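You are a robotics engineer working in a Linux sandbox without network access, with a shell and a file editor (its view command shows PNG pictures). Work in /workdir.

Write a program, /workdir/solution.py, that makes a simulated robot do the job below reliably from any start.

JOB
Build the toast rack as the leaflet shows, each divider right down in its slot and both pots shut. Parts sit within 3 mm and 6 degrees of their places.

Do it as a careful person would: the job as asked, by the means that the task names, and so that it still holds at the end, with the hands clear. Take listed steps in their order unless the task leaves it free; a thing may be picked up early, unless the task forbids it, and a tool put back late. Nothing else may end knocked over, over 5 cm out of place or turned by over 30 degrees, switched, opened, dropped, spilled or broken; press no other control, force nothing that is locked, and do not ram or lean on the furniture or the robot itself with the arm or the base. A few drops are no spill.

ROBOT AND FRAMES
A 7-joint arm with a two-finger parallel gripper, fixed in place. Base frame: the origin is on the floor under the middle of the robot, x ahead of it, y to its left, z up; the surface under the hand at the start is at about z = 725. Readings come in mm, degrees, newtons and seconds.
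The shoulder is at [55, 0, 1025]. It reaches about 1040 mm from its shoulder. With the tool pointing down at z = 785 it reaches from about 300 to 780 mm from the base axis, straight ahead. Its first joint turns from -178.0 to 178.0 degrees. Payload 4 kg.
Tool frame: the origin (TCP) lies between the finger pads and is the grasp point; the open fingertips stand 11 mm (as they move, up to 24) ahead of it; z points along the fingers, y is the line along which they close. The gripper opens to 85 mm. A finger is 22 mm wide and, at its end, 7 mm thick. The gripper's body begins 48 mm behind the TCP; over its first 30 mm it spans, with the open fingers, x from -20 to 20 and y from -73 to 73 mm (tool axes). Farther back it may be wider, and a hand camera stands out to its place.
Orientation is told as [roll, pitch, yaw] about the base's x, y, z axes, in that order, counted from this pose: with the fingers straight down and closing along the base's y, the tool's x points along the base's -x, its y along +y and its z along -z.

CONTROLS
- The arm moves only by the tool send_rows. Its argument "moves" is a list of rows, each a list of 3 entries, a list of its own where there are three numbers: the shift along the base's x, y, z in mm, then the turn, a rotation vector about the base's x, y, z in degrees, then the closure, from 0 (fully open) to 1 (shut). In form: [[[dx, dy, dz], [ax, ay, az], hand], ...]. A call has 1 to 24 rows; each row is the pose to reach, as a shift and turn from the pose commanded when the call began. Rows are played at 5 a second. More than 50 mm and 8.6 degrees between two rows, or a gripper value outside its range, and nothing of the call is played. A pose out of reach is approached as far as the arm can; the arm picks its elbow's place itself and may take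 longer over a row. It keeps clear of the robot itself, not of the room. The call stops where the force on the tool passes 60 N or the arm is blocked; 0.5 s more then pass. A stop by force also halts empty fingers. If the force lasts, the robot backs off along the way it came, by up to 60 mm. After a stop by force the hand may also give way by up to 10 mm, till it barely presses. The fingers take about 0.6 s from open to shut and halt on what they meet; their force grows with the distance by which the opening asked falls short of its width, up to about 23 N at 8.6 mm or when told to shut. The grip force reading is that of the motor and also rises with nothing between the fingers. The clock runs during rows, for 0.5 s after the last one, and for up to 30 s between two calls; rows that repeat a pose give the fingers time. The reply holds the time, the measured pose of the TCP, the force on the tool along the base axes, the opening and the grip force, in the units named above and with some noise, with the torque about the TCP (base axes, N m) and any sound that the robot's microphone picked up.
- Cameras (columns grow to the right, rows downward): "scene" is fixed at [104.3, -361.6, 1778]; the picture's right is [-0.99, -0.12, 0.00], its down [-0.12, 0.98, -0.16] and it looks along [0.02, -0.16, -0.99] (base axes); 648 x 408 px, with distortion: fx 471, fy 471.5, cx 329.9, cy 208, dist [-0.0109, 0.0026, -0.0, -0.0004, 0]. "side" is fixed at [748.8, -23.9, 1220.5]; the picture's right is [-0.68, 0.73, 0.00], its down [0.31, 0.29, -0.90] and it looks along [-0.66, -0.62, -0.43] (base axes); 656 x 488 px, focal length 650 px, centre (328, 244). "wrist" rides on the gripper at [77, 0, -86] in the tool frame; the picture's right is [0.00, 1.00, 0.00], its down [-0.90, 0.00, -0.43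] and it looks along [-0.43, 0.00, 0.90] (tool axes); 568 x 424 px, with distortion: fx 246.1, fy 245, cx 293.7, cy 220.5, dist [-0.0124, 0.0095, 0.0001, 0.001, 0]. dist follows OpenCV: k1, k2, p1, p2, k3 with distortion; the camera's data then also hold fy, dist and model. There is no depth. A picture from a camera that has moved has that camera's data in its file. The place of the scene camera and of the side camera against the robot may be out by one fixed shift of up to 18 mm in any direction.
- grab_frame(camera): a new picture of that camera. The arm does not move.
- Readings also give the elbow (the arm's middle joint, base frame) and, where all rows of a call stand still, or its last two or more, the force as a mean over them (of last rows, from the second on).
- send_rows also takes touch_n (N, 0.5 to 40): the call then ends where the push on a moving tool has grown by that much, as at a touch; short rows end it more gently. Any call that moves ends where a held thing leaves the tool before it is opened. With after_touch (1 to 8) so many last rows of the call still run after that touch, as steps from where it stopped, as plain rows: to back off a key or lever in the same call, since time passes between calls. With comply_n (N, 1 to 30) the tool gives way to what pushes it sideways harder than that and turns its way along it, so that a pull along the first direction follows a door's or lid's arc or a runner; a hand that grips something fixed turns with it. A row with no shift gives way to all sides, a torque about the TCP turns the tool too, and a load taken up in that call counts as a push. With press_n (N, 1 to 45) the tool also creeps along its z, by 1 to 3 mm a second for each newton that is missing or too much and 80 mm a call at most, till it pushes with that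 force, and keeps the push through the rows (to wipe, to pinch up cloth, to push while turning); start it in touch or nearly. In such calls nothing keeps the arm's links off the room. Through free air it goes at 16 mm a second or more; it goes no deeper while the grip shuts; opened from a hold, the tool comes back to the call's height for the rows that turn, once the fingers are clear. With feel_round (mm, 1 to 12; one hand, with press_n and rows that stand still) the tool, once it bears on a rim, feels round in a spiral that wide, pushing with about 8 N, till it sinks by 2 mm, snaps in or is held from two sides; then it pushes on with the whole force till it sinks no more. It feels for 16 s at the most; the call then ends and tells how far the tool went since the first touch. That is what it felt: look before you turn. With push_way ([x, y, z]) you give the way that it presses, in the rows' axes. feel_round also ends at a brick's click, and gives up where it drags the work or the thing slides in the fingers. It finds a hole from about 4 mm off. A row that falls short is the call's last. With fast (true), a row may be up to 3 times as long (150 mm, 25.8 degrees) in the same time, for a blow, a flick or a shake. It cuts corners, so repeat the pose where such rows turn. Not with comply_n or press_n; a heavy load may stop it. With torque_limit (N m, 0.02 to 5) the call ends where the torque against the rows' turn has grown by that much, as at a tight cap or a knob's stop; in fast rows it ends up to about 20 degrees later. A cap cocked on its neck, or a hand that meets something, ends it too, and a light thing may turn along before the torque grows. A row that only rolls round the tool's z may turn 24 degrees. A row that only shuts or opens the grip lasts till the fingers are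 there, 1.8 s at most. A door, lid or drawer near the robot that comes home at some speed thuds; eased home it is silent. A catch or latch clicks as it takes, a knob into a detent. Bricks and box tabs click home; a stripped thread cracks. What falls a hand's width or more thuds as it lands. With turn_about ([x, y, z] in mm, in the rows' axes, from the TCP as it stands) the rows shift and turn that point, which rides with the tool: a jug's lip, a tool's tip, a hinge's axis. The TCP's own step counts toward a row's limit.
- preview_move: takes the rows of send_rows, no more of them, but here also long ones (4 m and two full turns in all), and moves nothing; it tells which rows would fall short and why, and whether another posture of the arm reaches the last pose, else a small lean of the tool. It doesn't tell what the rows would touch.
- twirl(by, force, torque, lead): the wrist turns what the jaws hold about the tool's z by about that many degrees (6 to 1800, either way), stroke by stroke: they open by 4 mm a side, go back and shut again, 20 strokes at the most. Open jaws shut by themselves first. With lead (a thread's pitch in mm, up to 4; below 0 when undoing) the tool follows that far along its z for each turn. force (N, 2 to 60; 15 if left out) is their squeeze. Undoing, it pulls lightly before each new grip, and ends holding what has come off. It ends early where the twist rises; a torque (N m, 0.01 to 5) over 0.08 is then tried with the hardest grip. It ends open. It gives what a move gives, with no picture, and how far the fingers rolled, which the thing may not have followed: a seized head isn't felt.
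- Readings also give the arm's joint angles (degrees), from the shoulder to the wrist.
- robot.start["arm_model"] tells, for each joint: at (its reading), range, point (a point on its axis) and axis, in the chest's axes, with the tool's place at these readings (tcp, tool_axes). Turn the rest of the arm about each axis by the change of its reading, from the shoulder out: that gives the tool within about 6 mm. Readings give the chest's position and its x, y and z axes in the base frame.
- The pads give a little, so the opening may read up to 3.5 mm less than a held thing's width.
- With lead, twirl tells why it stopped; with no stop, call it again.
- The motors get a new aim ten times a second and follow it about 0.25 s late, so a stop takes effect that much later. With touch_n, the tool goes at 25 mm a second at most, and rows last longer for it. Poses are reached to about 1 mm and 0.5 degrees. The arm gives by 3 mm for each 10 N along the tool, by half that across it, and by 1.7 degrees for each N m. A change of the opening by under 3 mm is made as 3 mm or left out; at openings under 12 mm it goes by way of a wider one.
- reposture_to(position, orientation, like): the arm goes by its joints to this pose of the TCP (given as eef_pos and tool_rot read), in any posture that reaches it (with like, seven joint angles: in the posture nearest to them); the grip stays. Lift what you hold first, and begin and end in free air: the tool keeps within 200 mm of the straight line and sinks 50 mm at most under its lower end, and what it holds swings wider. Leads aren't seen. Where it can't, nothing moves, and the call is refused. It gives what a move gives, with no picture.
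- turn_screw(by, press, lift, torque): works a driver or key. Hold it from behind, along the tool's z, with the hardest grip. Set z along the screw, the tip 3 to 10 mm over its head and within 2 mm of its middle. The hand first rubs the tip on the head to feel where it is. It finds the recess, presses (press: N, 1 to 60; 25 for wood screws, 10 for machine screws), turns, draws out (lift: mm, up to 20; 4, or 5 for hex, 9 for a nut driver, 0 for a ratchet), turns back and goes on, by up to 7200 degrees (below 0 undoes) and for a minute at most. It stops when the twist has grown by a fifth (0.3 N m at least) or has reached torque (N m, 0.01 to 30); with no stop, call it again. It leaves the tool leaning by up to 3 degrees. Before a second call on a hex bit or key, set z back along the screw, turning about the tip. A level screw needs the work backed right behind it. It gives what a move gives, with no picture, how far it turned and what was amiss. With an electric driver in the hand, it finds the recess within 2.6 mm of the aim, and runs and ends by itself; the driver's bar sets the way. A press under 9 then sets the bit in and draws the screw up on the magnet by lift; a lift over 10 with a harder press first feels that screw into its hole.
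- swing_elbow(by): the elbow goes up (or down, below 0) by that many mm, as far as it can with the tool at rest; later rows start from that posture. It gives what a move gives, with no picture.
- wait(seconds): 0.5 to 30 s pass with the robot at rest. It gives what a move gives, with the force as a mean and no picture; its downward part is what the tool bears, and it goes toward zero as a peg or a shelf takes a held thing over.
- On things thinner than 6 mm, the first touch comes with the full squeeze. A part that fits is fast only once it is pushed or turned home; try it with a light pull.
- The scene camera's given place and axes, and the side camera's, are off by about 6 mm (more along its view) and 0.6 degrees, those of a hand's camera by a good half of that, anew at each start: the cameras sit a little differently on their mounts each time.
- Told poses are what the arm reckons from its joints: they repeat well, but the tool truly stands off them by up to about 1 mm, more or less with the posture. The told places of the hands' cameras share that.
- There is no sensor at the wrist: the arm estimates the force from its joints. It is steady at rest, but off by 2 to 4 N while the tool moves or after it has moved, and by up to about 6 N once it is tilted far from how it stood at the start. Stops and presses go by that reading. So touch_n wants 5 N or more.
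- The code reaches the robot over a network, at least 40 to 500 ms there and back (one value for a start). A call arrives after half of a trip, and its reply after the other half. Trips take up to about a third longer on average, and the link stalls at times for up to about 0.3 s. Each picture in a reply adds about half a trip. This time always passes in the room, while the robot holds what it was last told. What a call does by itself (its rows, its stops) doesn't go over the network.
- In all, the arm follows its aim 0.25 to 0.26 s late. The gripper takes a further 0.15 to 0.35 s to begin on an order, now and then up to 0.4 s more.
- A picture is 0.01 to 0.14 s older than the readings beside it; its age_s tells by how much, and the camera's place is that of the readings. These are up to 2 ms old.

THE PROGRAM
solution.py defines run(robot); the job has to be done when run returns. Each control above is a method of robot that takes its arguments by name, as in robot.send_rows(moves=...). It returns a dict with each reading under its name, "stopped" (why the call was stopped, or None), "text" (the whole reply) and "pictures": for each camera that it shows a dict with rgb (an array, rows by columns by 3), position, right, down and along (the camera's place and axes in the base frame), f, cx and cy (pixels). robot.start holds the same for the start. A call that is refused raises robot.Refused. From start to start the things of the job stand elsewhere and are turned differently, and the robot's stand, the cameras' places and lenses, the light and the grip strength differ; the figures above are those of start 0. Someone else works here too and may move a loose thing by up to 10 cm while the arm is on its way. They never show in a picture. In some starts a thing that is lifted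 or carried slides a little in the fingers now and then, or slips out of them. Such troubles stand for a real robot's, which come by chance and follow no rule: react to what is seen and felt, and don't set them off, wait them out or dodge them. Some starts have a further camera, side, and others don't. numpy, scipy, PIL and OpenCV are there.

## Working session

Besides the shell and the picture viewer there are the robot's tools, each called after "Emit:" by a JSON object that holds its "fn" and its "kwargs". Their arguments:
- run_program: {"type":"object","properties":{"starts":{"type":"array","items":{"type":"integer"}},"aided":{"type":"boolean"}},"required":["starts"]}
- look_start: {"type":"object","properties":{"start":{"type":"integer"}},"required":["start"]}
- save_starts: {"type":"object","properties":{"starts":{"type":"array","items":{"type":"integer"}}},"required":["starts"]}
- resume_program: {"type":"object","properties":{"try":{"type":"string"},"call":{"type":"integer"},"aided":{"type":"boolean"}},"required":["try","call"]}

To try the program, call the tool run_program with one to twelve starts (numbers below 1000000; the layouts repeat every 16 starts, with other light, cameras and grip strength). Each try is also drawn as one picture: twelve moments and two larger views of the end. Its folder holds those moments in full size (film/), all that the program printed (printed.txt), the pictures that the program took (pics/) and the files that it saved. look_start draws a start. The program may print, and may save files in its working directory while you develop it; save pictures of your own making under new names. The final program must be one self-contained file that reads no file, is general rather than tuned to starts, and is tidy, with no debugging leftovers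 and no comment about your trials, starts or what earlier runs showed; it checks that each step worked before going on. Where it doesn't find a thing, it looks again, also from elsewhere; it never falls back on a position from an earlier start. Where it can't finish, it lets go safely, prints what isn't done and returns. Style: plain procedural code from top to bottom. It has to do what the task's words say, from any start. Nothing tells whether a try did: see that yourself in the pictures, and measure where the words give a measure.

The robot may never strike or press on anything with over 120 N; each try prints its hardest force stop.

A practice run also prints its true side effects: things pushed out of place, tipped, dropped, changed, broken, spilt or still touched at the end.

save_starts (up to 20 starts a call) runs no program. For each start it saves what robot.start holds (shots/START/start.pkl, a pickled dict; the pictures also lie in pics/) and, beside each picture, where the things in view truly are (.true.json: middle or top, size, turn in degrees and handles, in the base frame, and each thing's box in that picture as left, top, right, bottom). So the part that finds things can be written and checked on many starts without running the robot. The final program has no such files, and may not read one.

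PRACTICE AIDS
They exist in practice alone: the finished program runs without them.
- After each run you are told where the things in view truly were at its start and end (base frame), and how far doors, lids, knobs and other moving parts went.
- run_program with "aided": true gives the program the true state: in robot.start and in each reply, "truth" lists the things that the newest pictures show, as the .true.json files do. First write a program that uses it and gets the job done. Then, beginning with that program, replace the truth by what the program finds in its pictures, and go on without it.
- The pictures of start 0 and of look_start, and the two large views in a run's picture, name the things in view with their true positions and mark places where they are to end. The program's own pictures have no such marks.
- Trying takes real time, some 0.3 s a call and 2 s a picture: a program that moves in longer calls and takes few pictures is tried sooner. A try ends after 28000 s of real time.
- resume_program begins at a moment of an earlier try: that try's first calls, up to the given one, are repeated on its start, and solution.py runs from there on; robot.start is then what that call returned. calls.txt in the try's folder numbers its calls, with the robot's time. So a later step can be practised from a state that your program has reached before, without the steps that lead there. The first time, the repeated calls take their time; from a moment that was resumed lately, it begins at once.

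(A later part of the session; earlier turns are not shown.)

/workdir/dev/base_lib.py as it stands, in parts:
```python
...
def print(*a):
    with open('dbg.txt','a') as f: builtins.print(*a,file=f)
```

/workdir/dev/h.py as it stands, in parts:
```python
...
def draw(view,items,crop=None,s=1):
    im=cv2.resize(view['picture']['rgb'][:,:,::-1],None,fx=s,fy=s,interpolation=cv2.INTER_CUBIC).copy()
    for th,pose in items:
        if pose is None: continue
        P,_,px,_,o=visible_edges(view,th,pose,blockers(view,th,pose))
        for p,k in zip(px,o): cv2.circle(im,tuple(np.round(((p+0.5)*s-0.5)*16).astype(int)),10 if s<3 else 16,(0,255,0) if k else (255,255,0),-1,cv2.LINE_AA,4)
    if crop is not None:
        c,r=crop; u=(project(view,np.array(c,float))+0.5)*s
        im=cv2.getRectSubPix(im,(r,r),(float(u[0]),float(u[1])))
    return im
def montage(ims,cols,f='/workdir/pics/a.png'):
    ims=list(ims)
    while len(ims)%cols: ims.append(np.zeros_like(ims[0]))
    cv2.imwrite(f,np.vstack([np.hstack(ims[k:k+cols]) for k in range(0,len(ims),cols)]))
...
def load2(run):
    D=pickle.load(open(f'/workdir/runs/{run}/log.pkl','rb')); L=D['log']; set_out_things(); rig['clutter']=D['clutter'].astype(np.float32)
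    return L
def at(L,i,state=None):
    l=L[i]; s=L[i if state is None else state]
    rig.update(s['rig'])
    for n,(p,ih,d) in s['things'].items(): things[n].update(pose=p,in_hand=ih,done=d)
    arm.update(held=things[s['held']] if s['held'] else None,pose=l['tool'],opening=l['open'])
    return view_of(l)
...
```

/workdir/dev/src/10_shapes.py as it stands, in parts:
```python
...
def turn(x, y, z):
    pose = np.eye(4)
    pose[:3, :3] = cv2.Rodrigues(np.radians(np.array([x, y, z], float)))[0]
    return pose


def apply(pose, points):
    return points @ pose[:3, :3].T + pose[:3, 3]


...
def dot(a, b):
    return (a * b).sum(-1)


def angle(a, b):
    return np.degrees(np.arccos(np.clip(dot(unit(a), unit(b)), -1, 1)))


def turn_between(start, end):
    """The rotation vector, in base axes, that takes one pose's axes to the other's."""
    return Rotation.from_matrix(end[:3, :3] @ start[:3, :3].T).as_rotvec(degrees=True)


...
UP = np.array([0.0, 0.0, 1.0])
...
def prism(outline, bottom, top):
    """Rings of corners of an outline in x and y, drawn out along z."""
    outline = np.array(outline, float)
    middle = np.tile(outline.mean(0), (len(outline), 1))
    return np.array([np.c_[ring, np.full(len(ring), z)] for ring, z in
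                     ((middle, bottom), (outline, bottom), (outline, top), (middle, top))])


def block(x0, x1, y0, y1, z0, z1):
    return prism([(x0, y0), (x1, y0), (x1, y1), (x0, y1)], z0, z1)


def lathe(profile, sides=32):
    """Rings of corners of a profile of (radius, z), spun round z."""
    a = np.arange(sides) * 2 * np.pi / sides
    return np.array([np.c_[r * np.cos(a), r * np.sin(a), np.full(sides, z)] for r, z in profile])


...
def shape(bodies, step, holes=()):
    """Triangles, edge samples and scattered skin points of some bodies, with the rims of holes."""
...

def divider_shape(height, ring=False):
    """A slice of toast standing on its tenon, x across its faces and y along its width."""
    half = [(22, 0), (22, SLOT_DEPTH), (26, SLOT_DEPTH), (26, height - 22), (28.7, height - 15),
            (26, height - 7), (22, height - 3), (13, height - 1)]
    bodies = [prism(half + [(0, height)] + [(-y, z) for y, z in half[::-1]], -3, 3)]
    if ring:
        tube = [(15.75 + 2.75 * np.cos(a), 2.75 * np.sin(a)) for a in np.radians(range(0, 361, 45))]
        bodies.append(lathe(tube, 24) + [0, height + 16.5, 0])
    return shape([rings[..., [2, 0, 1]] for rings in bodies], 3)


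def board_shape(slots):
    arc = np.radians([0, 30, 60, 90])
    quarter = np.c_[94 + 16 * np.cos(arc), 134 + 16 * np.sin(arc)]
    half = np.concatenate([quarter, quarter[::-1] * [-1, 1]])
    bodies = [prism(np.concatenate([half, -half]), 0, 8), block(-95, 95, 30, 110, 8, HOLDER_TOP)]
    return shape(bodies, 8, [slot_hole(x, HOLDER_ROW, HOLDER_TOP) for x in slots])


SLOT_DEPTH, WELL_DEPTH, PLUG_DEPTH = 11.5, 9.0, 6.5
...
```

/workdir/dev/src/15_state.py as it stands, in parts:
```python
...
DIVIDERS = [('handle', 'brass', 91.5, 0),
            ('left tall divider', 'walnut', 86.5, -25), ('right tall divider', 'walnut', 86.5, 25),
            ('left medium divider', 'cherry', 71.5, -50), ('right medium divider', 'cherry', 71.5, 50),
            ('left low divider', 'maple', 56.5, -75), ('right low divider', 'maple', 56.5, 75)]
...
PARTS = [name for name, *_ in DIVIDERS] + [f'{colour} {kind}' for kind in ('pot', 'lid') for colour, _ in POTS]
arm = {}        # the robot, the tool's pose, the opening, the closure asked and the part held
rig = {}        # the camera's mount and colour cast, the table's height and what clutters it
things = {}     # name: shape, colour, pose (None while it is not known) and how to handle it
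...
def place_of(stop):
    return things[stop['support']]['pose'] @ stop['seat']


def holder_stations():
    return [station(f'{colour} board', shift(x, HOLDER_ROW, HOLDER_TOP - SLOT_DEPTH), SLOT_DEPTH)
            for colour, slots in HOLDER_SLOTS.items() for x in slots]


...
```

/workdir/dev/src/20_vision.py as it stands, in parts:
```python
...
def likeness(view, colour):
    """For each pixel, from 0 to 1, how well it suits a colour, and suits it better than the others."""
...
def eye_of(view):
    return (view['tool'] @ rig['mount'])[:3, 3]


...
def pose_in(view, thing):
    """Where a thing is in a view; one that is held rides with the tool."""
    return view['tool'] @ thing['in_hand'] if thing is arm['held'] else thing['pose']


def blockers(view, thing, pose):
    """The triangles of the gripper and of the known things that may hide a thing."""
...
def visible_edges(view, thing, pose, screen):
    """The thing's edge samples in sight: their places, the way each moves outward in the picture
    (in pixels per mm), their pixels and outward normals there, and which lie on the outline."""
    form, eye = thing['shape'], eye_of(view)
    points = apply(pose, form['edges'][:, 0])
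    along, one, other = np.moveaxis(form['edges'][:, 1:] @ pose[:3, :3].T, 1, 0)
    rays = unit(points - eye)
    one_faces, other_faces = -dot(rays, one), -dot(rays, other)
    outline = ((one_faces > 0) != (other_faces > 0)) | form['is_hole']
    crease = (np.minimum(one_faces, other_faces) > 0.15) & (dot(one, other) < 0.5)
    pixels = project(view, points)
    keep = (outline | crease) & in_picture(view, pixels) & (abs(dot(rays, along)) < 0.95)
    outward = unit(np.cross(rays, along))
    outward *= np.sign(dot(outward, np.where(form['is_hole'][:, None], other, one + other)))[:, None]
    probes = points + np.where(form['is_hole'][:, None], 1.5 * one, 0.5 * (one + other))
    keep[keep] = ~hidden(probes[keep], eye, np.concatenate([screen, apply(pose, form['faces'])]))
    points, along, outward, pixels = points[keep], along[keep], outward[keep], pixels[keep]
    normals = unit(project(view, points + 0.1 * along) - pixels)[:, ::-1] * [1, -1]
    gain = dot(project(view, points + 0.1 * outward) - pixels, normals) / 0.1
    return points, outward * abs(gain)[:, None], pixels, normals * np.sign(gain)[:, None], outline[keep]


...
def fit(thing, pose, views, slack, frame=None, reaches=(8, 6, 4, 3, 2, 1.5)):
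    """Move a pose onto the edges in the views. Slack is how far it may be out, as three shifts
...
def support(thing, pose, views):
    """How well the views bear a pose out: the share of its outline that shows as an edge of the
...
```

View /workdir/pics/a.png

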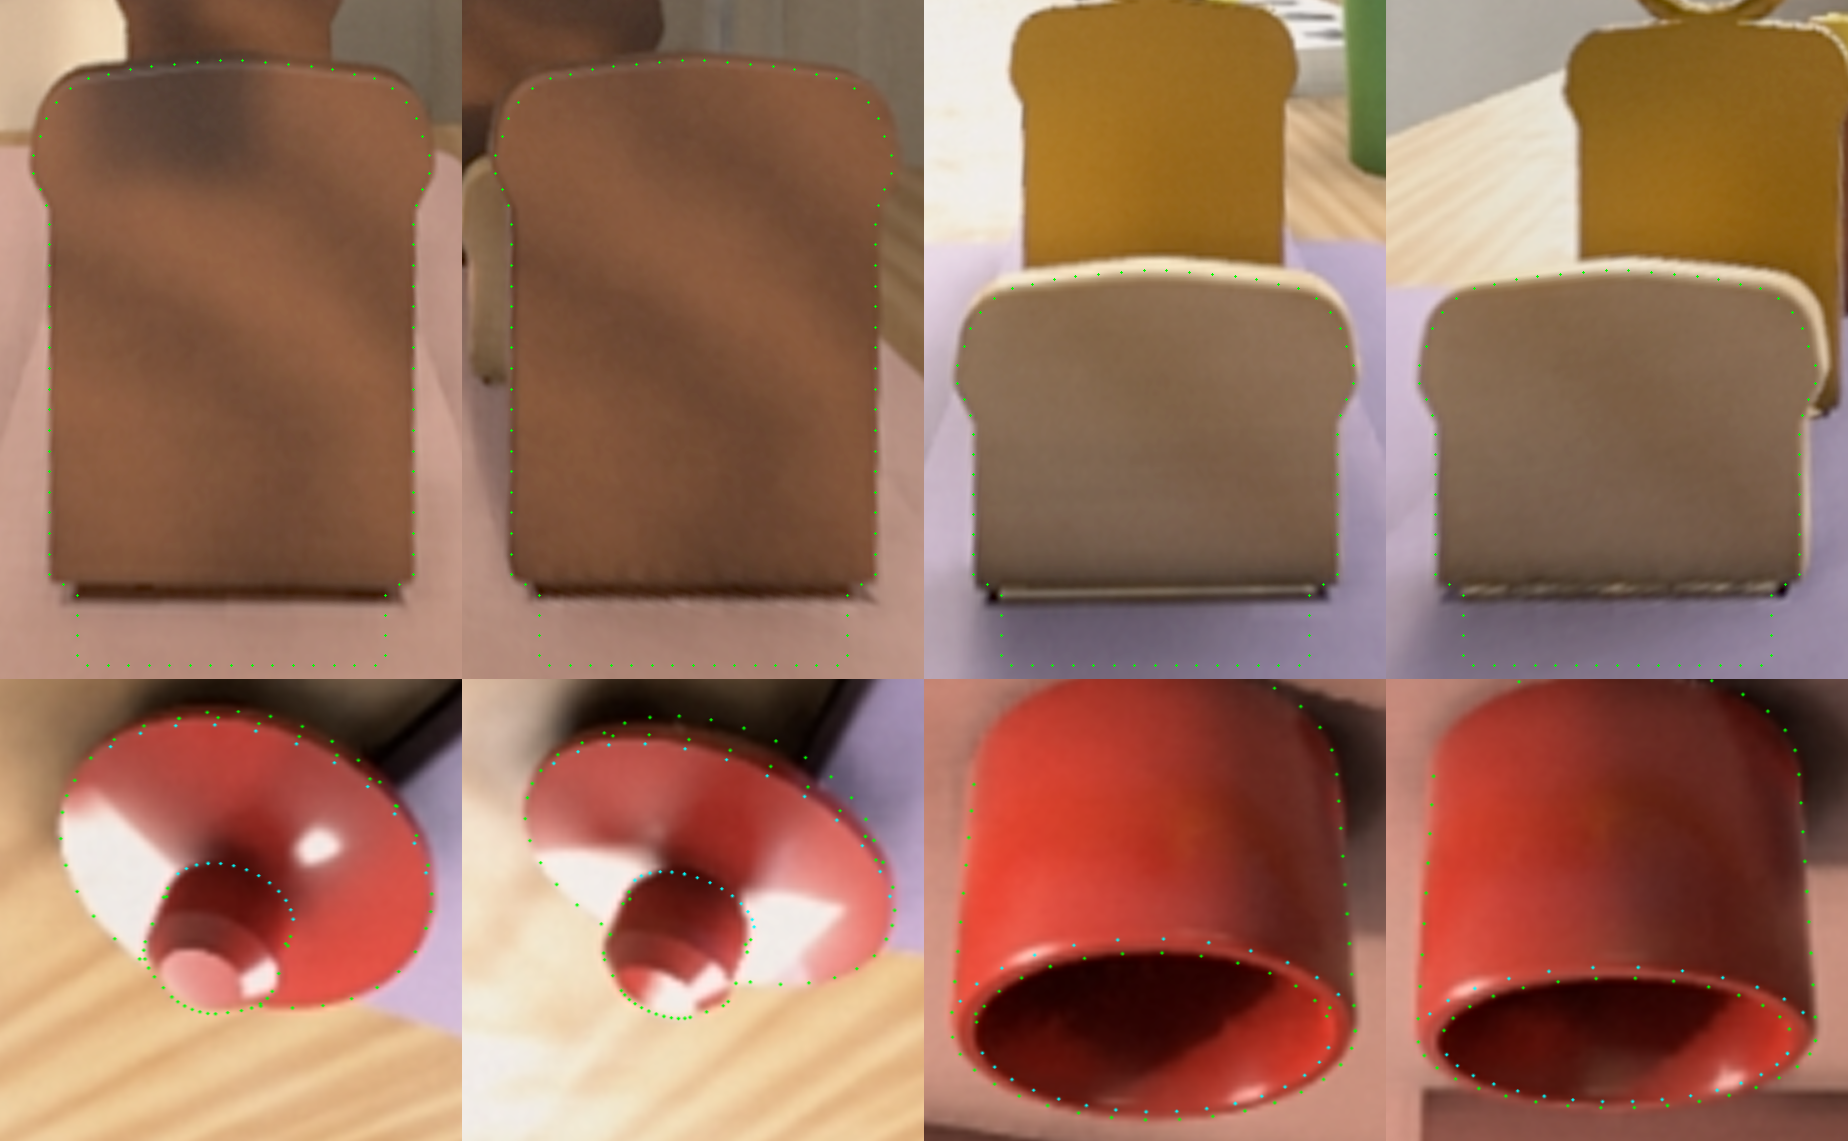

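```bash
cd /workdir && grep -E "^\[(19|20|2[3-9]|30|4[89]|50|6[2-9]|70)\]" runs/011_start3/dbg.txt | grep -v -E "preview|grasps" | cut -c1-190 | awk '{$1=$1};1' | head -60
cat > dev/v.py <<'E'
from h import *
# v.py run i,j,k [scale] [size]: overlays with the state after each picture
L=load2(sys.argv[1]); ims=[]; s=float(sys.argv[3]) if len(sys.argv)>3 else 1; r=int(sys.argv[4]) if len(sys.argv)>4 else 0
for i in map(int,sys.argv[2].split(',')):
    v=at(L,i); n=L[min(i+1,len(L)-1)]; held=arm['held']
    if held and n['held']==held['name']: held['in_hand']=n['things'][held['name']][1]
    for k,(p,ih,d) in n['things'].items():
        if not held or k!=held['name']: things[k]['pose']=p
    items=[(t,pose_in(v,t)) for t in things.values() if pose_in(v,t) is not None]
    im=draw(v,items,(apply(v['tool'],np.array([0,0,40.])),r) if r else None,s); cv2.putText(im,str(i),(5,20),0,.7,(0,255,255),2); ims.append(im)
montage(ims,min(len(ims),max(1,1750//ims[0].shape[1])))
E
cd dev; python v.py 011_start3 24,25,26,27,28,30,63,64 2 420
```

```text
[19] grip 0.59 0.6 14 15 [-0. -0. 0.] [ 0. -0.2 0.1] | [ 1.2 0.3 -1.2] [ 0. 0. -0.1] <[-0.6 2.8 -3.1] t0:0> <[-0.9 1.7 -1.7] t0:0>
[19] confirm base [-0.1 0.1 -0.1] [ 0. 0. -0.] 0.87 <[ 0.1 0.5 -0.7] t0:0>
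[19] lowered -1.0 [0.2 0.4] 57.1
[20] confirm right tall divider [1.6 0. 2.3] [2. 0. 0.3] 0.68 <[-0.3 1. 1.3] t2:0>
[20] -- right tall divider False
[23] inspect right tall divider [ -15. -550.7 776.1] [-0. 0.1 1. ] 0.65 <[-0. -2.7 -0.9] t5:0>
[23] grasp 3.0 28 [-28.6 1. 184.4] 77.4
[24] confirm right tall divider [0.2 0. 0.1] [ 0.2 -0.1 0.5] 0.6 <[-0.1 -2.5 -0.8] t5:0>
[24] gripped 57.1 57.4 [-0.6 -0.5 0.1]
[24] place 0.6 base [25. 36.5 8.5] [0. 0. 1.] [-23.8 0.9 185. ]
[25] grip 0.44 0.56 6 10 [-0.2 -0.1 -0.2] [ 0.2 -0.6 -0.2] | [-5.2 -0.1 4.6] [ 0.3 -4.5 0.2] <[-0.1 -2.8 -0.4] t1:5> <[ 0.4 2.2 -7. ] t5:5>
[25] confirm base [ 0.1 -0.4 -0.3] [ 0. -0. -0.1] 0.87 <[ 0.5 0.6 -1. ] t0:0>
[26] grip 0.47 0.74 7 13 [-0.1 -0. -0. ] [0. 0.8 0. ] | [ 0.6 -0. -0.5] [ 0.2 -9.8 0.4] <[ 0.5 1.8 -6.9] t1:1> <[ 1.2 9.1 -5.8] t10:1>
[26] confirm base [-0.2 0.3 0.1] [-0. 0. -0.] 0.83 <[ 0.2 0.5 -0.9] t0:0>
[27] grip 0.74 0.75 13 15 [-0. -0. -0.] [0.1 0.2 0. ] | [-0.2 -0. 0.1] [0.3 0.5 0.2] <[ 1.2 9. -5.8] t10:1> <[ 1.4 8.9 -6. ] t9:1>
[27] place 11.3 purple board [ 0. 70. 11.5] [0. 0. 1.] [ -0.1 38.2 117.4]
[28] grip 0.52 0.63 4 10 [0.1 0. 0.1] [-0. -0.1 0. ] | [-7.1 -0.1 8.6] [ 0.2 -3.5 0.5] <[ 7.2 -0.5 -8.2] t0:10> <[ 10. -0.7 -19.5] t3:10>
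[28] confirm purple board [-1.7 -0.2 -0.4] [-0. 0. -0.1] 0.81 <[ 1.2 1.1 -1. ] t0:0>
[29] grip 0.51 0.71 5 13 [-0. 0. 0.] [-0.1 -0. 0.1] | [-7.6 -0.2 8.4] [1.2 3.4 0.6] <[ 9. 0.6 -19.3] t0:13> <[ 5.9 -0.7 -30.4] t4:13>
[29] confirm purple board [ 0.2 -0.2 -0.2] [ 0. 0. -0.1] 0.8 <[ 0.9 1.3 -1.1] t0:0>
[30] grip 0.67 0.7 12 13 [0. 0. 0.] [-0.2 0.1 -0. ] | [-0.2 0. 1. ] [-0.1 -1.1 -0. ] <[ 7.3 -0.4 -29.5] t0:10> <[ 8.1 -0.5 -30.4] t1:10>
[30] confirm purple board [-0. -0.3 0.1] [0. 0. 0.1] 0.79 <[ 1. 1.6 -1.1] t0:0>
[30] lowered -1.6 [-0.3 -0.2] 57.1
[30] -- right tall divider False
[48] confirm left medium divider [-2. -0.1 -0.3] [ 0. -1.8 0.1] 0.8 <[ 0.6 0.6 -0.4] t1:0>
[48] gripped 57.1 57.4 [-1.1 0.1 0.2]
[48] place 5.1 base [-50. 36.5 8.5] [0. 0. 1.] [ 8.1 -0.4 4.2]
[49] grip 0.2 0.75 -20 20 [-0. 0.1 -0.1] [ 0. -0.2 -0.1] | [-6.6 0.1 3.4] [ 0.1 56.2 -0.9] <[ -0.8 -17.2 -11.4] t0:59> <[-0.4 -0.8 -1.5] t56:59>
[49] confirm base [-0.1 0.8 -0.2] [ 0. -0. 0.] 0.88 <[ 0.3 -0.1 -0.9] t0:0>
[50] grip 0.76 0.78 20 22 [-0.1 0. 0.1] [-0.1 0.2 -0.1] | [-1.4 0. 1.2] [-0.2 3. -0.3] <[-0.4 -0.6 -1.2] t57:59> <[-0.4 -0.9 -1.6] t60:59>
[50] place 11.3 pink board [72. 70. 11.5] [0. 0. 1.] [ 6.3 -48. 81.9]
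[62] confirm right medium divider [-0.8 0.1 -0. ] [ 0.2 -0.2 -0.6] 0.84 <[0.4 1.2 0.4] t1:0>
[62] gripped 57.1 57.4 [ 0.1 -0.2 0. ]
[62] place 0.6 base [50. 36.5 8.5] [0. 0. 1.] [-23.8 0.9 185.2]
[63] grip 0.53 0.63 8 17 [-0.2 -0. -0.1] [-0. 0.9 0.1] | [-7.3 -0. 7.2] [ 0.1 -3.6 -0. ] <[-0.1 0.7 0.6] t1:2> <[ 0.2 6.5 -9.1] t4:2>
[63] confirm base [-0.2 -0.4 -0.3] [-0. -0. -0.] 0.88 <[ 0.6 0.7 -0.9] t0:0>
[64] grip 0.6 0.69 14 19 [-0. -0. 0.] [-0. 0.2 0.1] | [-0. 0.1 0.2] [-0.6 -1.9 -0.6] <[ 0.3 6.4 -9.2] t3:2> <[-0.3 7.7 -9.3] t6:2>
[64] place 10.7 purple board [48. 70. 11.5] [0. 0. 1.] [ -0.9 29.5 119.7]
[65] grip 0.22 0.79 -10 24 [ 0.1 -0. 0.1] [-0.1 0.3 0.2] | [ 7. 0. -11.3] [-0.1 4.8 0. ] <[ 5.6 0.8 -15.7] t0:7> <[ 2.2 1.1 -2.3] t5:7>
[65] confirm purple board [-1. -0.6 0.1] [ 0. -0. 0.] 0.84 <[ 1.1 1.2 -1.3] t0:0>
[66] grip 0.75 0.76 23 22 [ 0. -0. -0.1] [-0. 0.1 -0. ] | [ 0.4 0. -0.5] [-0.1 0.1 -0. ] <[ 2.1 0.6 -2.2] t0:2> <[ 1.9 0.7 -1.7] t0:2>
[66] confirm purple board [-0.1 -0. -0.1] [ 0. -0. 0.] 0.83 <[ 1.2 1.2 -1.3] t0:0>
[66] halt 577.4 t: 577.4 [0.8 0.4 9.7] [0.7, -0.4, -0.2]
[66] lowered 8.2 [0.8 0.4] 57.1
[66] place 1.7 base [50. 36.5 8.5] [0. 0. 1.] [-24.5 0.2 184.7]
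[67] grip 0.15 0.69 -14 19 [ 0. -0. 0.] [-0.1 0.4 0.1] | [ 0.3 0.2 -2.4] [ 0.6 27.2 0.6] <[ 0.4 13.5 -6.6] t0:37> <[-0.1 3.3 -0.9] t27:37>
[67] confirm base [-0. 0.3 -0. ] [-0. -0. -0.] 0.86 <[ 0.3 0.6 -1. ] t0:0>
[68] grip 0.68 0.69 19 20 [ 0. 0. -0.] [ 0.1 -0.1 0. ] | [ 0.2 0. -0.2] [-0. -0.2 -0. ] <[ 0.1 3.8 -0.9] t27:36> <[ 0.1 3.8 -0.7] t27:36>
[68] place 2.8 base [50. 36.5 8.5] [0. 0. 1.] [ 2.6 -0.3 185.4]
[69] grip 0.71 0.74 22 26 [0.1 0. 0. ] [0. 1.5 0.2] | [-0.6 0. 1.4] [-0.3 4.7 0.2] <[-0.2 3. 1. ] t1:9> <[-0.3 2.6 -0.2] t5:9>
[69] confirm base [-0.1 -0.1 0.3] [-0. -0. -0.1] 0.86 <[ 0.3 0.6 -0.6] t0:0>
[70] grip 0.76 0.75 28 27 [-0. -0. -0.] [-0.1 -0. 0. ] | [-0.2 -0. 0.3] [-0.1 0.5 -0. ] <[-0.3 2.6 -0.2] t5:9> <[-0.3 2.6 -0.4] t5:9>
[70] place 4.4 base [50. 36.5 8.5] [0. 0. 1.] [-7. 0.6 5.5]
```

View /workdir/pics/a.png

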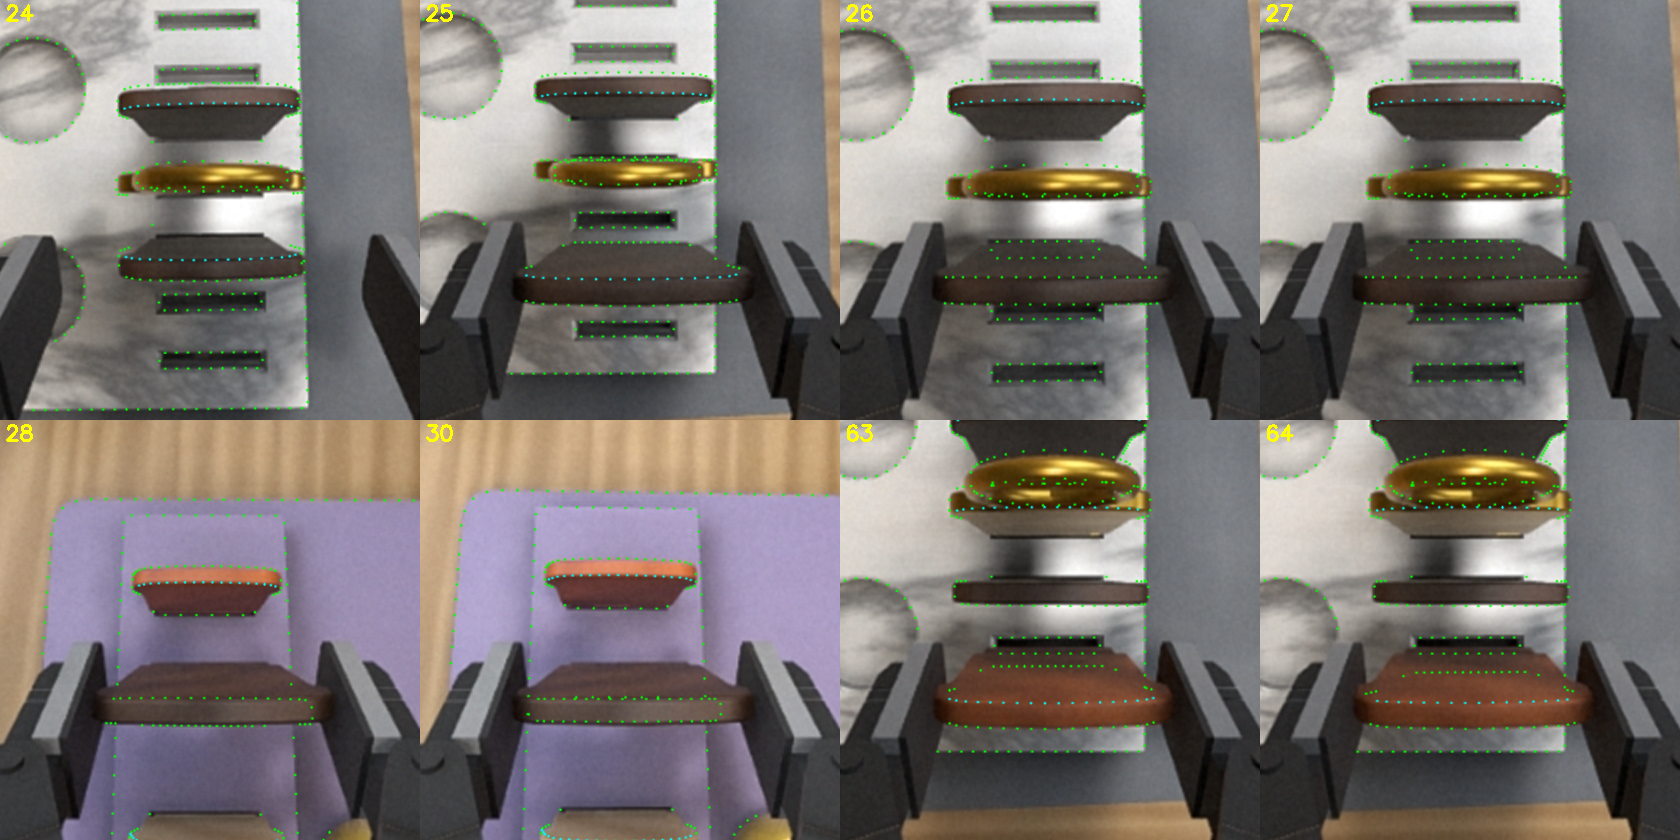

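```bash
cd /workdir/dev && python - <<'E'
p='src/10_shapes.py'; s=open(p).read()
a=s.index('def divider_shape'); b=s.index('def board_shape')
s=s[:a]+'''def divider_shape(height, ring=False, bevel=0.8):
    """A slice of toast standing on its tenon, x across its faces and y along its width."""
    half = [(26, SLOT_DEPTH), (26, height - 21.5), (28.3, height - 17.7), (29, height - 13.5), (28.2, height - 9),
            (26.2, height - 5), (22.8, height - 2.5), (12, height - 0.8)]
    outline = np.array(half + [(0, height)] + [(-y, z) for y, z in half[::-1]])
    middle = np.array([0, (height + SLOT_DEPTH) / 2])
    face = outline - bevel * (outline - middle) / [27, height - middle[1]]
    bodies = [np.concatenate([prism(face, -3, 3)[:2], prism(outline, bevel - 3, 3 - bevel)[1:3], prism(face, -3, 3)[2:]]),
              block(-22, 22, 0, SLOT_DEPTH + bevel, -2.9, 2.9)]
    if ring:
        tube = [(15.75 + 2.75 * np.cos(a), 2.75 * np.sin(a)) for a in np.radians(range(0, 361, 30))]
        bodies.append(lathe(tube, 24) + [0, height + 16.5, 0])
    return shape([rings[..., [2, 0, 1]] for rings in bodies], 3)


'''+s[b:]
open(p,'w').write(s)
p='src/20_vision.py'; s=open(p).read()
s=s.replace("(dot(one, other) < 0.5)","(dot(one, other) < 0.8)").replace("(abs(dot(rays, along)) < 0.95)","(abs(dot(rays, along)) < 0.995)")
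open(p,'w').write(s)
E
cat > t13.py <<'E'
from h import *
# bias of free fits against slot poses
data=[]
for run in ('011_start7','011_start3'):
    L=load2(run)
    for i,l in enumerate(L[:-1]):
        n=L[i+1]
        if i>8 and not l['held'] and n['held'] and n['held'] in PARTS[:7]: data.append((run,L,i,n['held'],'hover'))
        if i>8 and l['held'] in PARTS[:7] and not L[i-1]['held']: data.append((run,L,i,l['held'],'hand'))
HH={n:h for n,_,h,_ in DIVIDERS}
for bev in map(float,sys.argv[1].split(',')):
    R={'hover':[],'hand':[]}
    for run,L,i,name,kind in data:
        t=things[name]; t['shape']=divider_shape(HH[name],name=='handle',bev)
        if kind=='hover':
            v=at(L,i); stop=min(holder_stations(),key=lambda s:norm(place_of(s)[:3,3]-t['pose'][:3,3])); bd=things[stop['support']]
            if norm(place_of(stop)[:3,3]-t['pose'][:3,3])>5: t['P0']=None; continue
            bd['pose']=fit(bd,bd['pose'],[v],(3,3,.3,.05,.05,1)); P0=place_of(stop); t['P0']=P0
            if (inv(P0)@np.r_[eye_of(v),1])[0]<0: P0=t['P0']=P0@turn(0,0,180)
        else:
            if t.get('P0') is None: continue
            ih=L[i]['things'][name][1]; PP=L[i]['things'][name][0]; v=at(L,i); P0=t['P0']
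            d=inv(PP)@P0
            if d[0,0]<0: d=d@turn(0,0,180)
            d[1,3]=0
            ihn=ih@d if (inv(ih)@np.array([77,0,-86,1]))[0]*1>0 else None
            if ihn is None: continue
            P0=v['tool']@ihn
        P=fit(t,P0,[v],(3,3,3,2,2,2),reaches=(6,4,3,2,1.5,1.5)); c=t['shape']['middle']; e=inv(P0)@P
        row=np.r_[e[:3,3],apply(e,c)-c,turn_between(np.eye(4),e),support(t,P,[v])[0],support(t,P0,[v])[0]]
        R[kind].append(row)
        if len(sys.argv)>2: print(run,i,name,kind,row)
    for k,r in R.items(): print(bev,k,len(r),'med',np.median(r,0),'mad',np.median(abs(r-np.median(r,0)),0)*1.48)
E
python t13.py 0.8 v | cut -c1-200; python t13.py 0.3,1.3
```

```text
011_start7 9 handle hover [ 2.4  -1.1   5.18  3.86 -0.36  5.16 -0.67  1.32  0.24  0.39  0.3 ]
011_start7 13 left tall divider hover [-0.85 -0.19 -0.77 -0.95 -0.23 -0.77  0.05 -0.13 -0.29  0.8   0.64]
011_start7 22 right tall divider hover [-1.45  0.13  0.63 -0.79  0.09  0.63  0.06  0.88  0.2   0.73  0.51]
011_start7 26 left medium divider hover [ 0.11 -0.1  -0.78 -0.24 -0.18 -0.78  0.14 -0.56 -0.04  0.85  0.83]
011_start7 38 left medium divider hover [ 0.88 -0.42  0.38  0.79 -0.51  0.38  0.14 -0.15 -0.34  0.86  0.71]
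011_start7 43 right medium divider hover [-0.86  0.09  0.75 -0.51  0.    0.75  0.14  0.56 -0.39  0.87  0.62]
011_start7 47 left low divider hover [-0.08  0.02  0.37 -0.23 -0.03  0.37  0.1  -0.31 -0.    0.76  0.65]
011_start7 51 right low divider hover [ 0.1   0.05  0.5   0.18 -0.04  0.5   0.19  0.15  0.53  0.85  0.82]
011_start3 9 handle hover [ 2.09 -0.66  3.66  2.8  -0.4   3.66 -0.23  0.64 -0.29  0.43  0.38]
011_start3 13 left tall divider hover [-0.75 -0.34 -0.64 -0.79 -0.45 -0.64  0.16 -0.05 -0.11  0.83  0.69]
011_start3 17 right tall divider hover [-0.24 -0.27 -0.96 -0.39 -0.39 -0.96  0.16 -0.2  -0.05  0.83  0.74]
011_start3 48 left medium divider hover [ 0.2   0.1  -0.65 -0.08  0.12 -0.65 -0.02 -0.45  0.13  0.89  0.85]
011_start3 58 left medium divider hover [-0.44 -0.64 -0.54 -0.56 -0.67 -0.54  0.06 -0.19 -0.5   0.85  0.54]
011_start3 62 right medium divider hover [-0.28 -0.09 -0.96 -0.64  0.02 -0.96 -0.17 -0.58  0.    0.92  0.74]
011_start3 86 left low divider hover [ 0.77  0.24 -0.11  0.09  0.04 -0.12  0.41 -1.38 -0.31  0.83  0.74]
011_start3 91 right low divider hover [-0.18 -0.02 -0.75 -0.16 -0.05 -0.75  0.06  0.05  0.03  0.85  0.82]
0.8 hover 16 med [-0.13 -0.09 -0.32 -0.23 -0.12 -0.33  0.08 -0.14 -0.05  0.84  0.7 ] mad [0.71 0.28 0.94 0.54 0.27 0.94 0.1  0.45 0.36 0.04 0.15]
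0.8 hand 0 med nan mad nan
0.3 hover 16 med [-0.78 -0.09 -0.84 -0.8  -0.14 -0.84  0.1  -0.2  -0.12  0.79  0.65] mad [0.42 0.31 1.18 0.4  0.27 1.19 0.09 0.54 0.36 0.09 0.08]
0.3 hand 0 med nan mad nan
1.3 hover 16 med [ 0.3  -0.02  0.76  0.15 -0.08  0.75  0.08 -0.05 -0.04  0.77  0.64] mad [0.97 0.27 0.87 0.55 0.17 0.88 0.12 0.82 0.18 0.08 0.17]
1.3 hand 0 med nan mad nan
numpy/_core/fromnumeric.py:3860: RuntimeWarning: Mean of empty slice.
  return _methods._mean(a, axis=axis, dtype=dtype,
numpy/_core/_methods.py:144: RuntimeWarning: invalid value encountered in scalar divide
  ret = ret.dtype.type(ret / rcount)
numpy/_core/fromnumeric.py:3860: RuntimeWarning: Mean of empty slice.
  return _methods._mean(a, axis=axis, dtype=dtype,
numpy/_core/_methods.py:144: RuntimeWarning: invalid value encountered in scalar divide
  ret = ret.dtype.type(ret / rcount)
```

```bash
cd /workdir/dev && cat > t14.py <<'E'
from h import *
ims=[]
for run,i in (('011_start7',9),('011_start3',9),('011_start7',12),('011_start7',13),('012_start7',12),('011_start7',25)):
    L=load2(run); v=at(L,i); t=things['handle']
    stop=min(holder_stations()+[t['goal']],key=lambda s:norm(place_of(s)[:3,3]-t['pose'][:3,3])); bd=things[stop['support']]
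    bd['pose']=fit(bd,bd['pose'],[v],(3,3,.3,.05,.05,1)); P=place_of(stop)
    if i==13: continue
    ims.append(draw(v,[(t,P)],(apply(P,np.array([0,0,95.])),560),3.5 if i<20 else 3.5))
montage(ims,3)
E
python t14.py
```

```text
(no output)
```

View /workdir/pics/a.png

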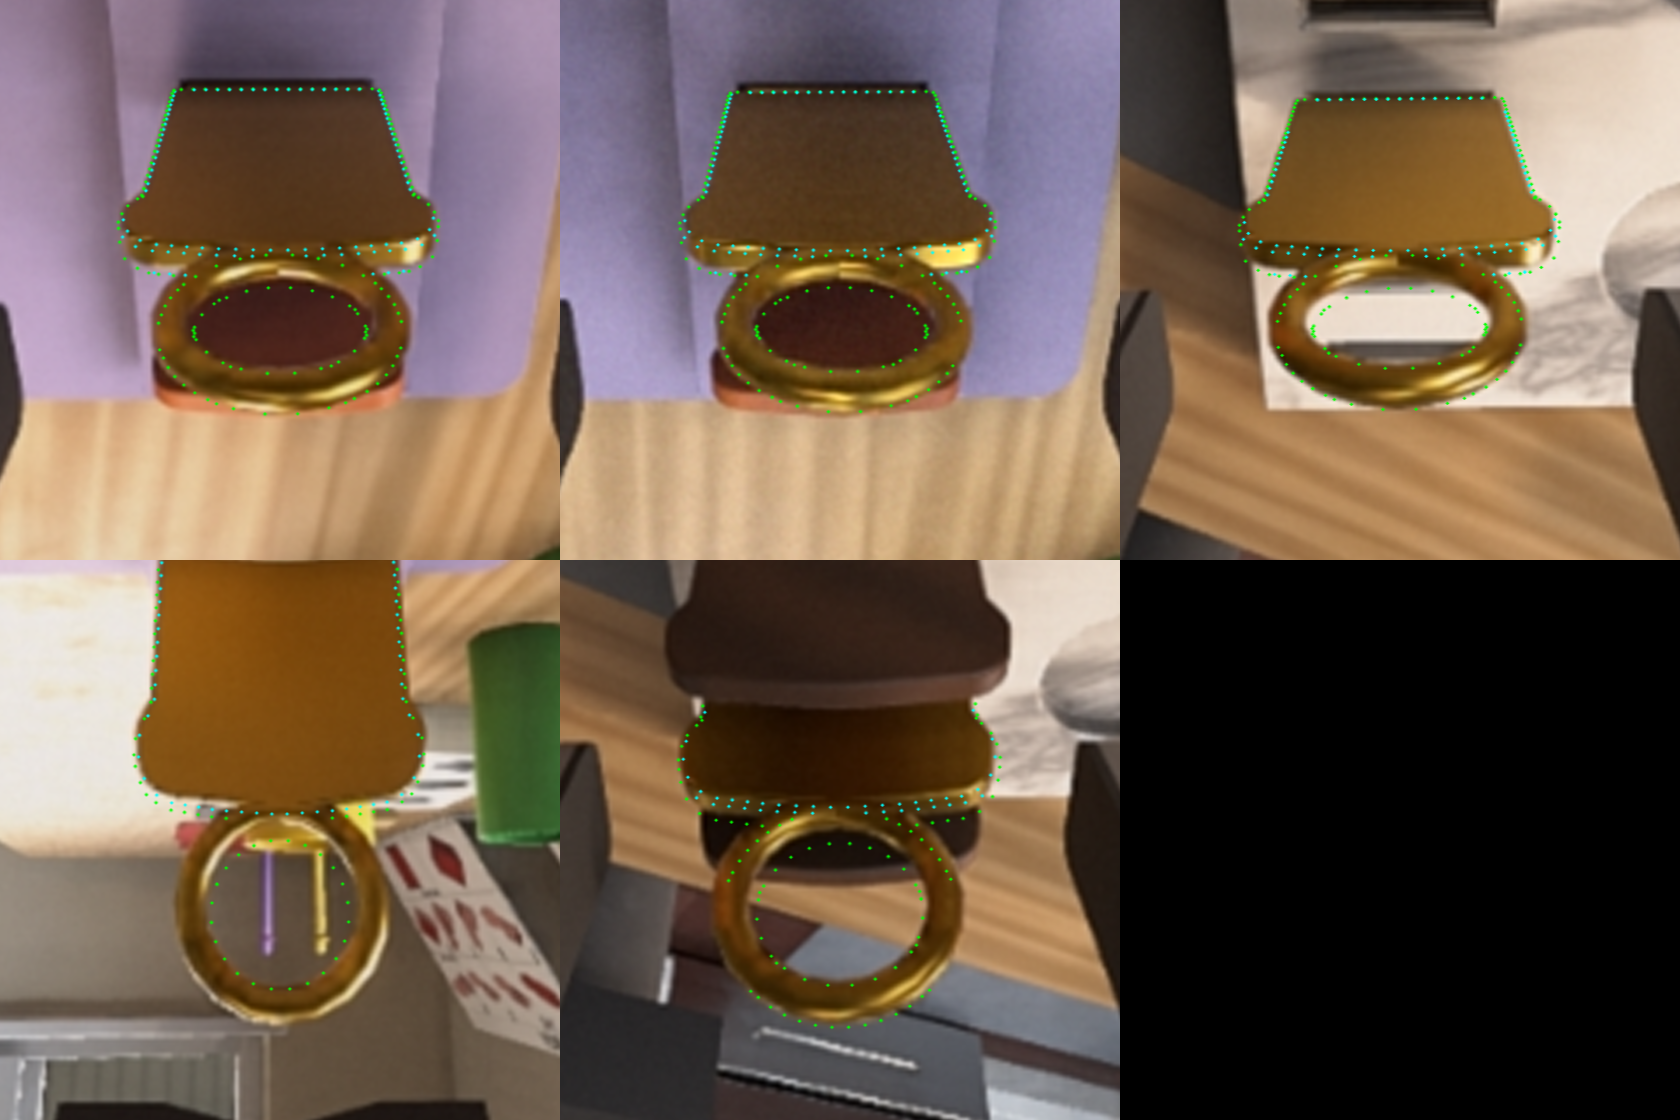

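```bash
cd /workdir/dev && cat > t15.py <<'E'
from h import *
import copy
def handle(H,zc,R,r):
    global lathe
    s=open('src/10_shapes.py').read(); a=s.index('def divider_shape'); b=s.index('def board_shape')
    g=dict(globals()); exec(s[a:b].replace('15.75',str(R)).replace('2.75',str(r)).replace('height + 16.5',str(zc)),g); return g['divider_shape'](H,True)
D=[]
for run,idx in (('011_start7',(9,12,25,92,93,94)),('011_start3',(9,12,21,22,23,130,131,132)),('012_start7',(12,13,14))):
    L=load2(run)
    for i in idx:
        v=at(L,i); t=things['handle']
        stop=min(holder_stations()+[t['goal']],key=lambda s:norm(place_of(s)[:3,3]-t['pose'][:3,3])); bd=things[stop['support']]
        bd['pose']=fit(bd,bd['pose'],[v],(3,3,.3,.05,.05,1)); P=place_of(stop); likeness(v,'brass'); D.append((v,dict(rig),P,blockers(v,t,P)))
t=things['handle']
def val(p):
    t['shape']=handle(*p); out=[]
    for v,r,P,sc in D:
        rig.update(r); globals()['fit'].__globals__['blockers']=lambda *a:sc
        Q=fit(t,P,[v],(.7,.7,.2,.5,.7,.5),reaches=(3,2,1.5)); out.append(support(t,Q,[v])[0])
    return np.mean(out)
p=np.array([88.5,106,17,3.]); best=val(p)
for st in (1,.5,.25):
    imp=True
    while imp:
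        imp=False
        for k in range(4):
            for sg in (1,-1):
                q=p.copy(); q[k]+=sg*st*(.5 if k>1 else 1); b=val(q)
                if b>best: p,best,imp=q,b,True
    print(p,best)
E
time python t15.py; cat > t16.py <<'E'
from h import *
def pot(r0,r1,H,ri,bot,b): return shape([lathe([(0,0),(r0-b,0),(r0,b),(r1,H-b),(r1-b,H),(ri+b/2,H),(ri,H-b/2),(ri,bot),(0,bot)])],4)
def lid(rp,hp,R,hr,rk,hk,hc,rt,H): return shape([lathe([(0,0),(rp,0),(rp,hp),(R,hp),(R,hr),(rk,hk),(rk,hc),(rt,H),(0,H)])],4)
kind=sys.argv[1]; D=[]
for run in ('011_start7','011_start3','012_start7'):
    L=load2(run); txt=open(f'../runs/{run}/dbg.txt').read().split('\n')
    ev=[(int(l[1:l.index(']')]),' '.join(l.split()[2:4])) for l in txt if ' inspect ' in l and kind in l]
    if run[2]=='2': ev=[(17,'red lid')] if kind=='lid' else [(20,'red pot')]
    for i,n in ev:
        V=[at(L,k,min(i+1,len(L)-1)) for k in (i-2,i-1,i)]; arm['held']=None; t=things[n]
        if L[min(i+1,len(L)-1)]['things'][n][2]: continue
        P=t['pose']; [likeness(v,'red') for v in V]; D.append((V,dict(rig),P,n,{id(v):blockers(v,t,P) for v in V}))
print(len(D))
def val(p,show=False):
    sh=(pot if kind=='pot' else lid)(*p); out=[]
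    for V,r,P,n,sc in D:
        t=things[n]; t['shape']=sh; rig.update(r); fit.__globals__['blockers']=lambda v,*a:sc[id(v)]
        Q=fit(t,P,V,(2,2,2,2,2,.1),reaches=(3,2,1.5)); out.append(support(t,Q,V)[0])
        if show: print(n,Q[:3,3],angle(Q[:3,2],UP),out[-1])
    return np.mean(out)
p=np.array([22.7,23,36,20.3,3,.6] if kind=='pot' else [19.5,6.5,23.5,7.8,8,13,22,5,25]); best=val(p); print(best)
free=(0,1,2,3,5) if kind=='pot' else (1,2,3,4,5,6,7,8)
for st in (.5,.25):
    for it in range(3):
        for k in free:
            for sg in (1,-1):
                q=p.copy(); q[k]+=sg*st
                if q[k]<0.05: continue
                b=val(q)
                if b>best+.001: p,best=q,b
    print(p,best)
val(p,True)
E
(python t16.py pot > p1.txt &  python t16.py lid > p2.txt; wait); cat p1.txt p2.txt
```

```text
[ 89.5 106.   17.    3. ] 0.6602175969386926
[ 89.   105.5   17.25   2.75] 0.6689090432156565
[ 89.   105.5   17.25   2.75] 0.6689090432156565
5
0.7587344994030626
[22.7 22.5 36.  19.8  3.   0.1] 0.7877282075029824
[22.7 22.5 36.  19.8  3.   0.1] 0.7877282075029824
yellow pot [-200.87 -408.63  734.76] 0.09686670749531229 0.7409763509298417
red pot [ 228.02 -478.24  734.33] 0.48021086883462044 0.8052663867868635
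yellow pot [-169.37 -535.71  733.42] 0.29950086921435537 0.7939148116696363
red pot [ 213.78 -487.76  732.69] 0.32440248375684694 0.7948376201567219
red pot [ 228.74 -477.69  733.94] 0.5791559488921177 0.8036458679718489
6
0.7387694428943804
[19.5  7.  23.5  7.8  8.  13.  22.   5.  24.5] 0.7420100485940796
[19.5   6.75 23.5   7.8   7.75 13.   22.25  5.   24.5 ] 0.7465901564161018
yellow lid [ 218.88 -352.38  726.75] 0.2679531642649002 0.805987802595176
yellow lid [ -49.29 -500.66  767.54] 0.29761649336595186 0.7052837971056988
red lid [-373.45 -374.73  732.23] 19.85027659690719 0.8019650444788381
yellow lid [ 202.29 -367.15  732.04] 22.058162703879304 0.8139246621342439
red lid [-361.38 -425.02  731.17] 18.429090244567803 0.7693113914440264
red lid [-373.3  -374.93  731.94] 19.218828080547386 0.5830682407386284
real	0m32.271s
user	1m1.023s
sys	0m1.697s
```

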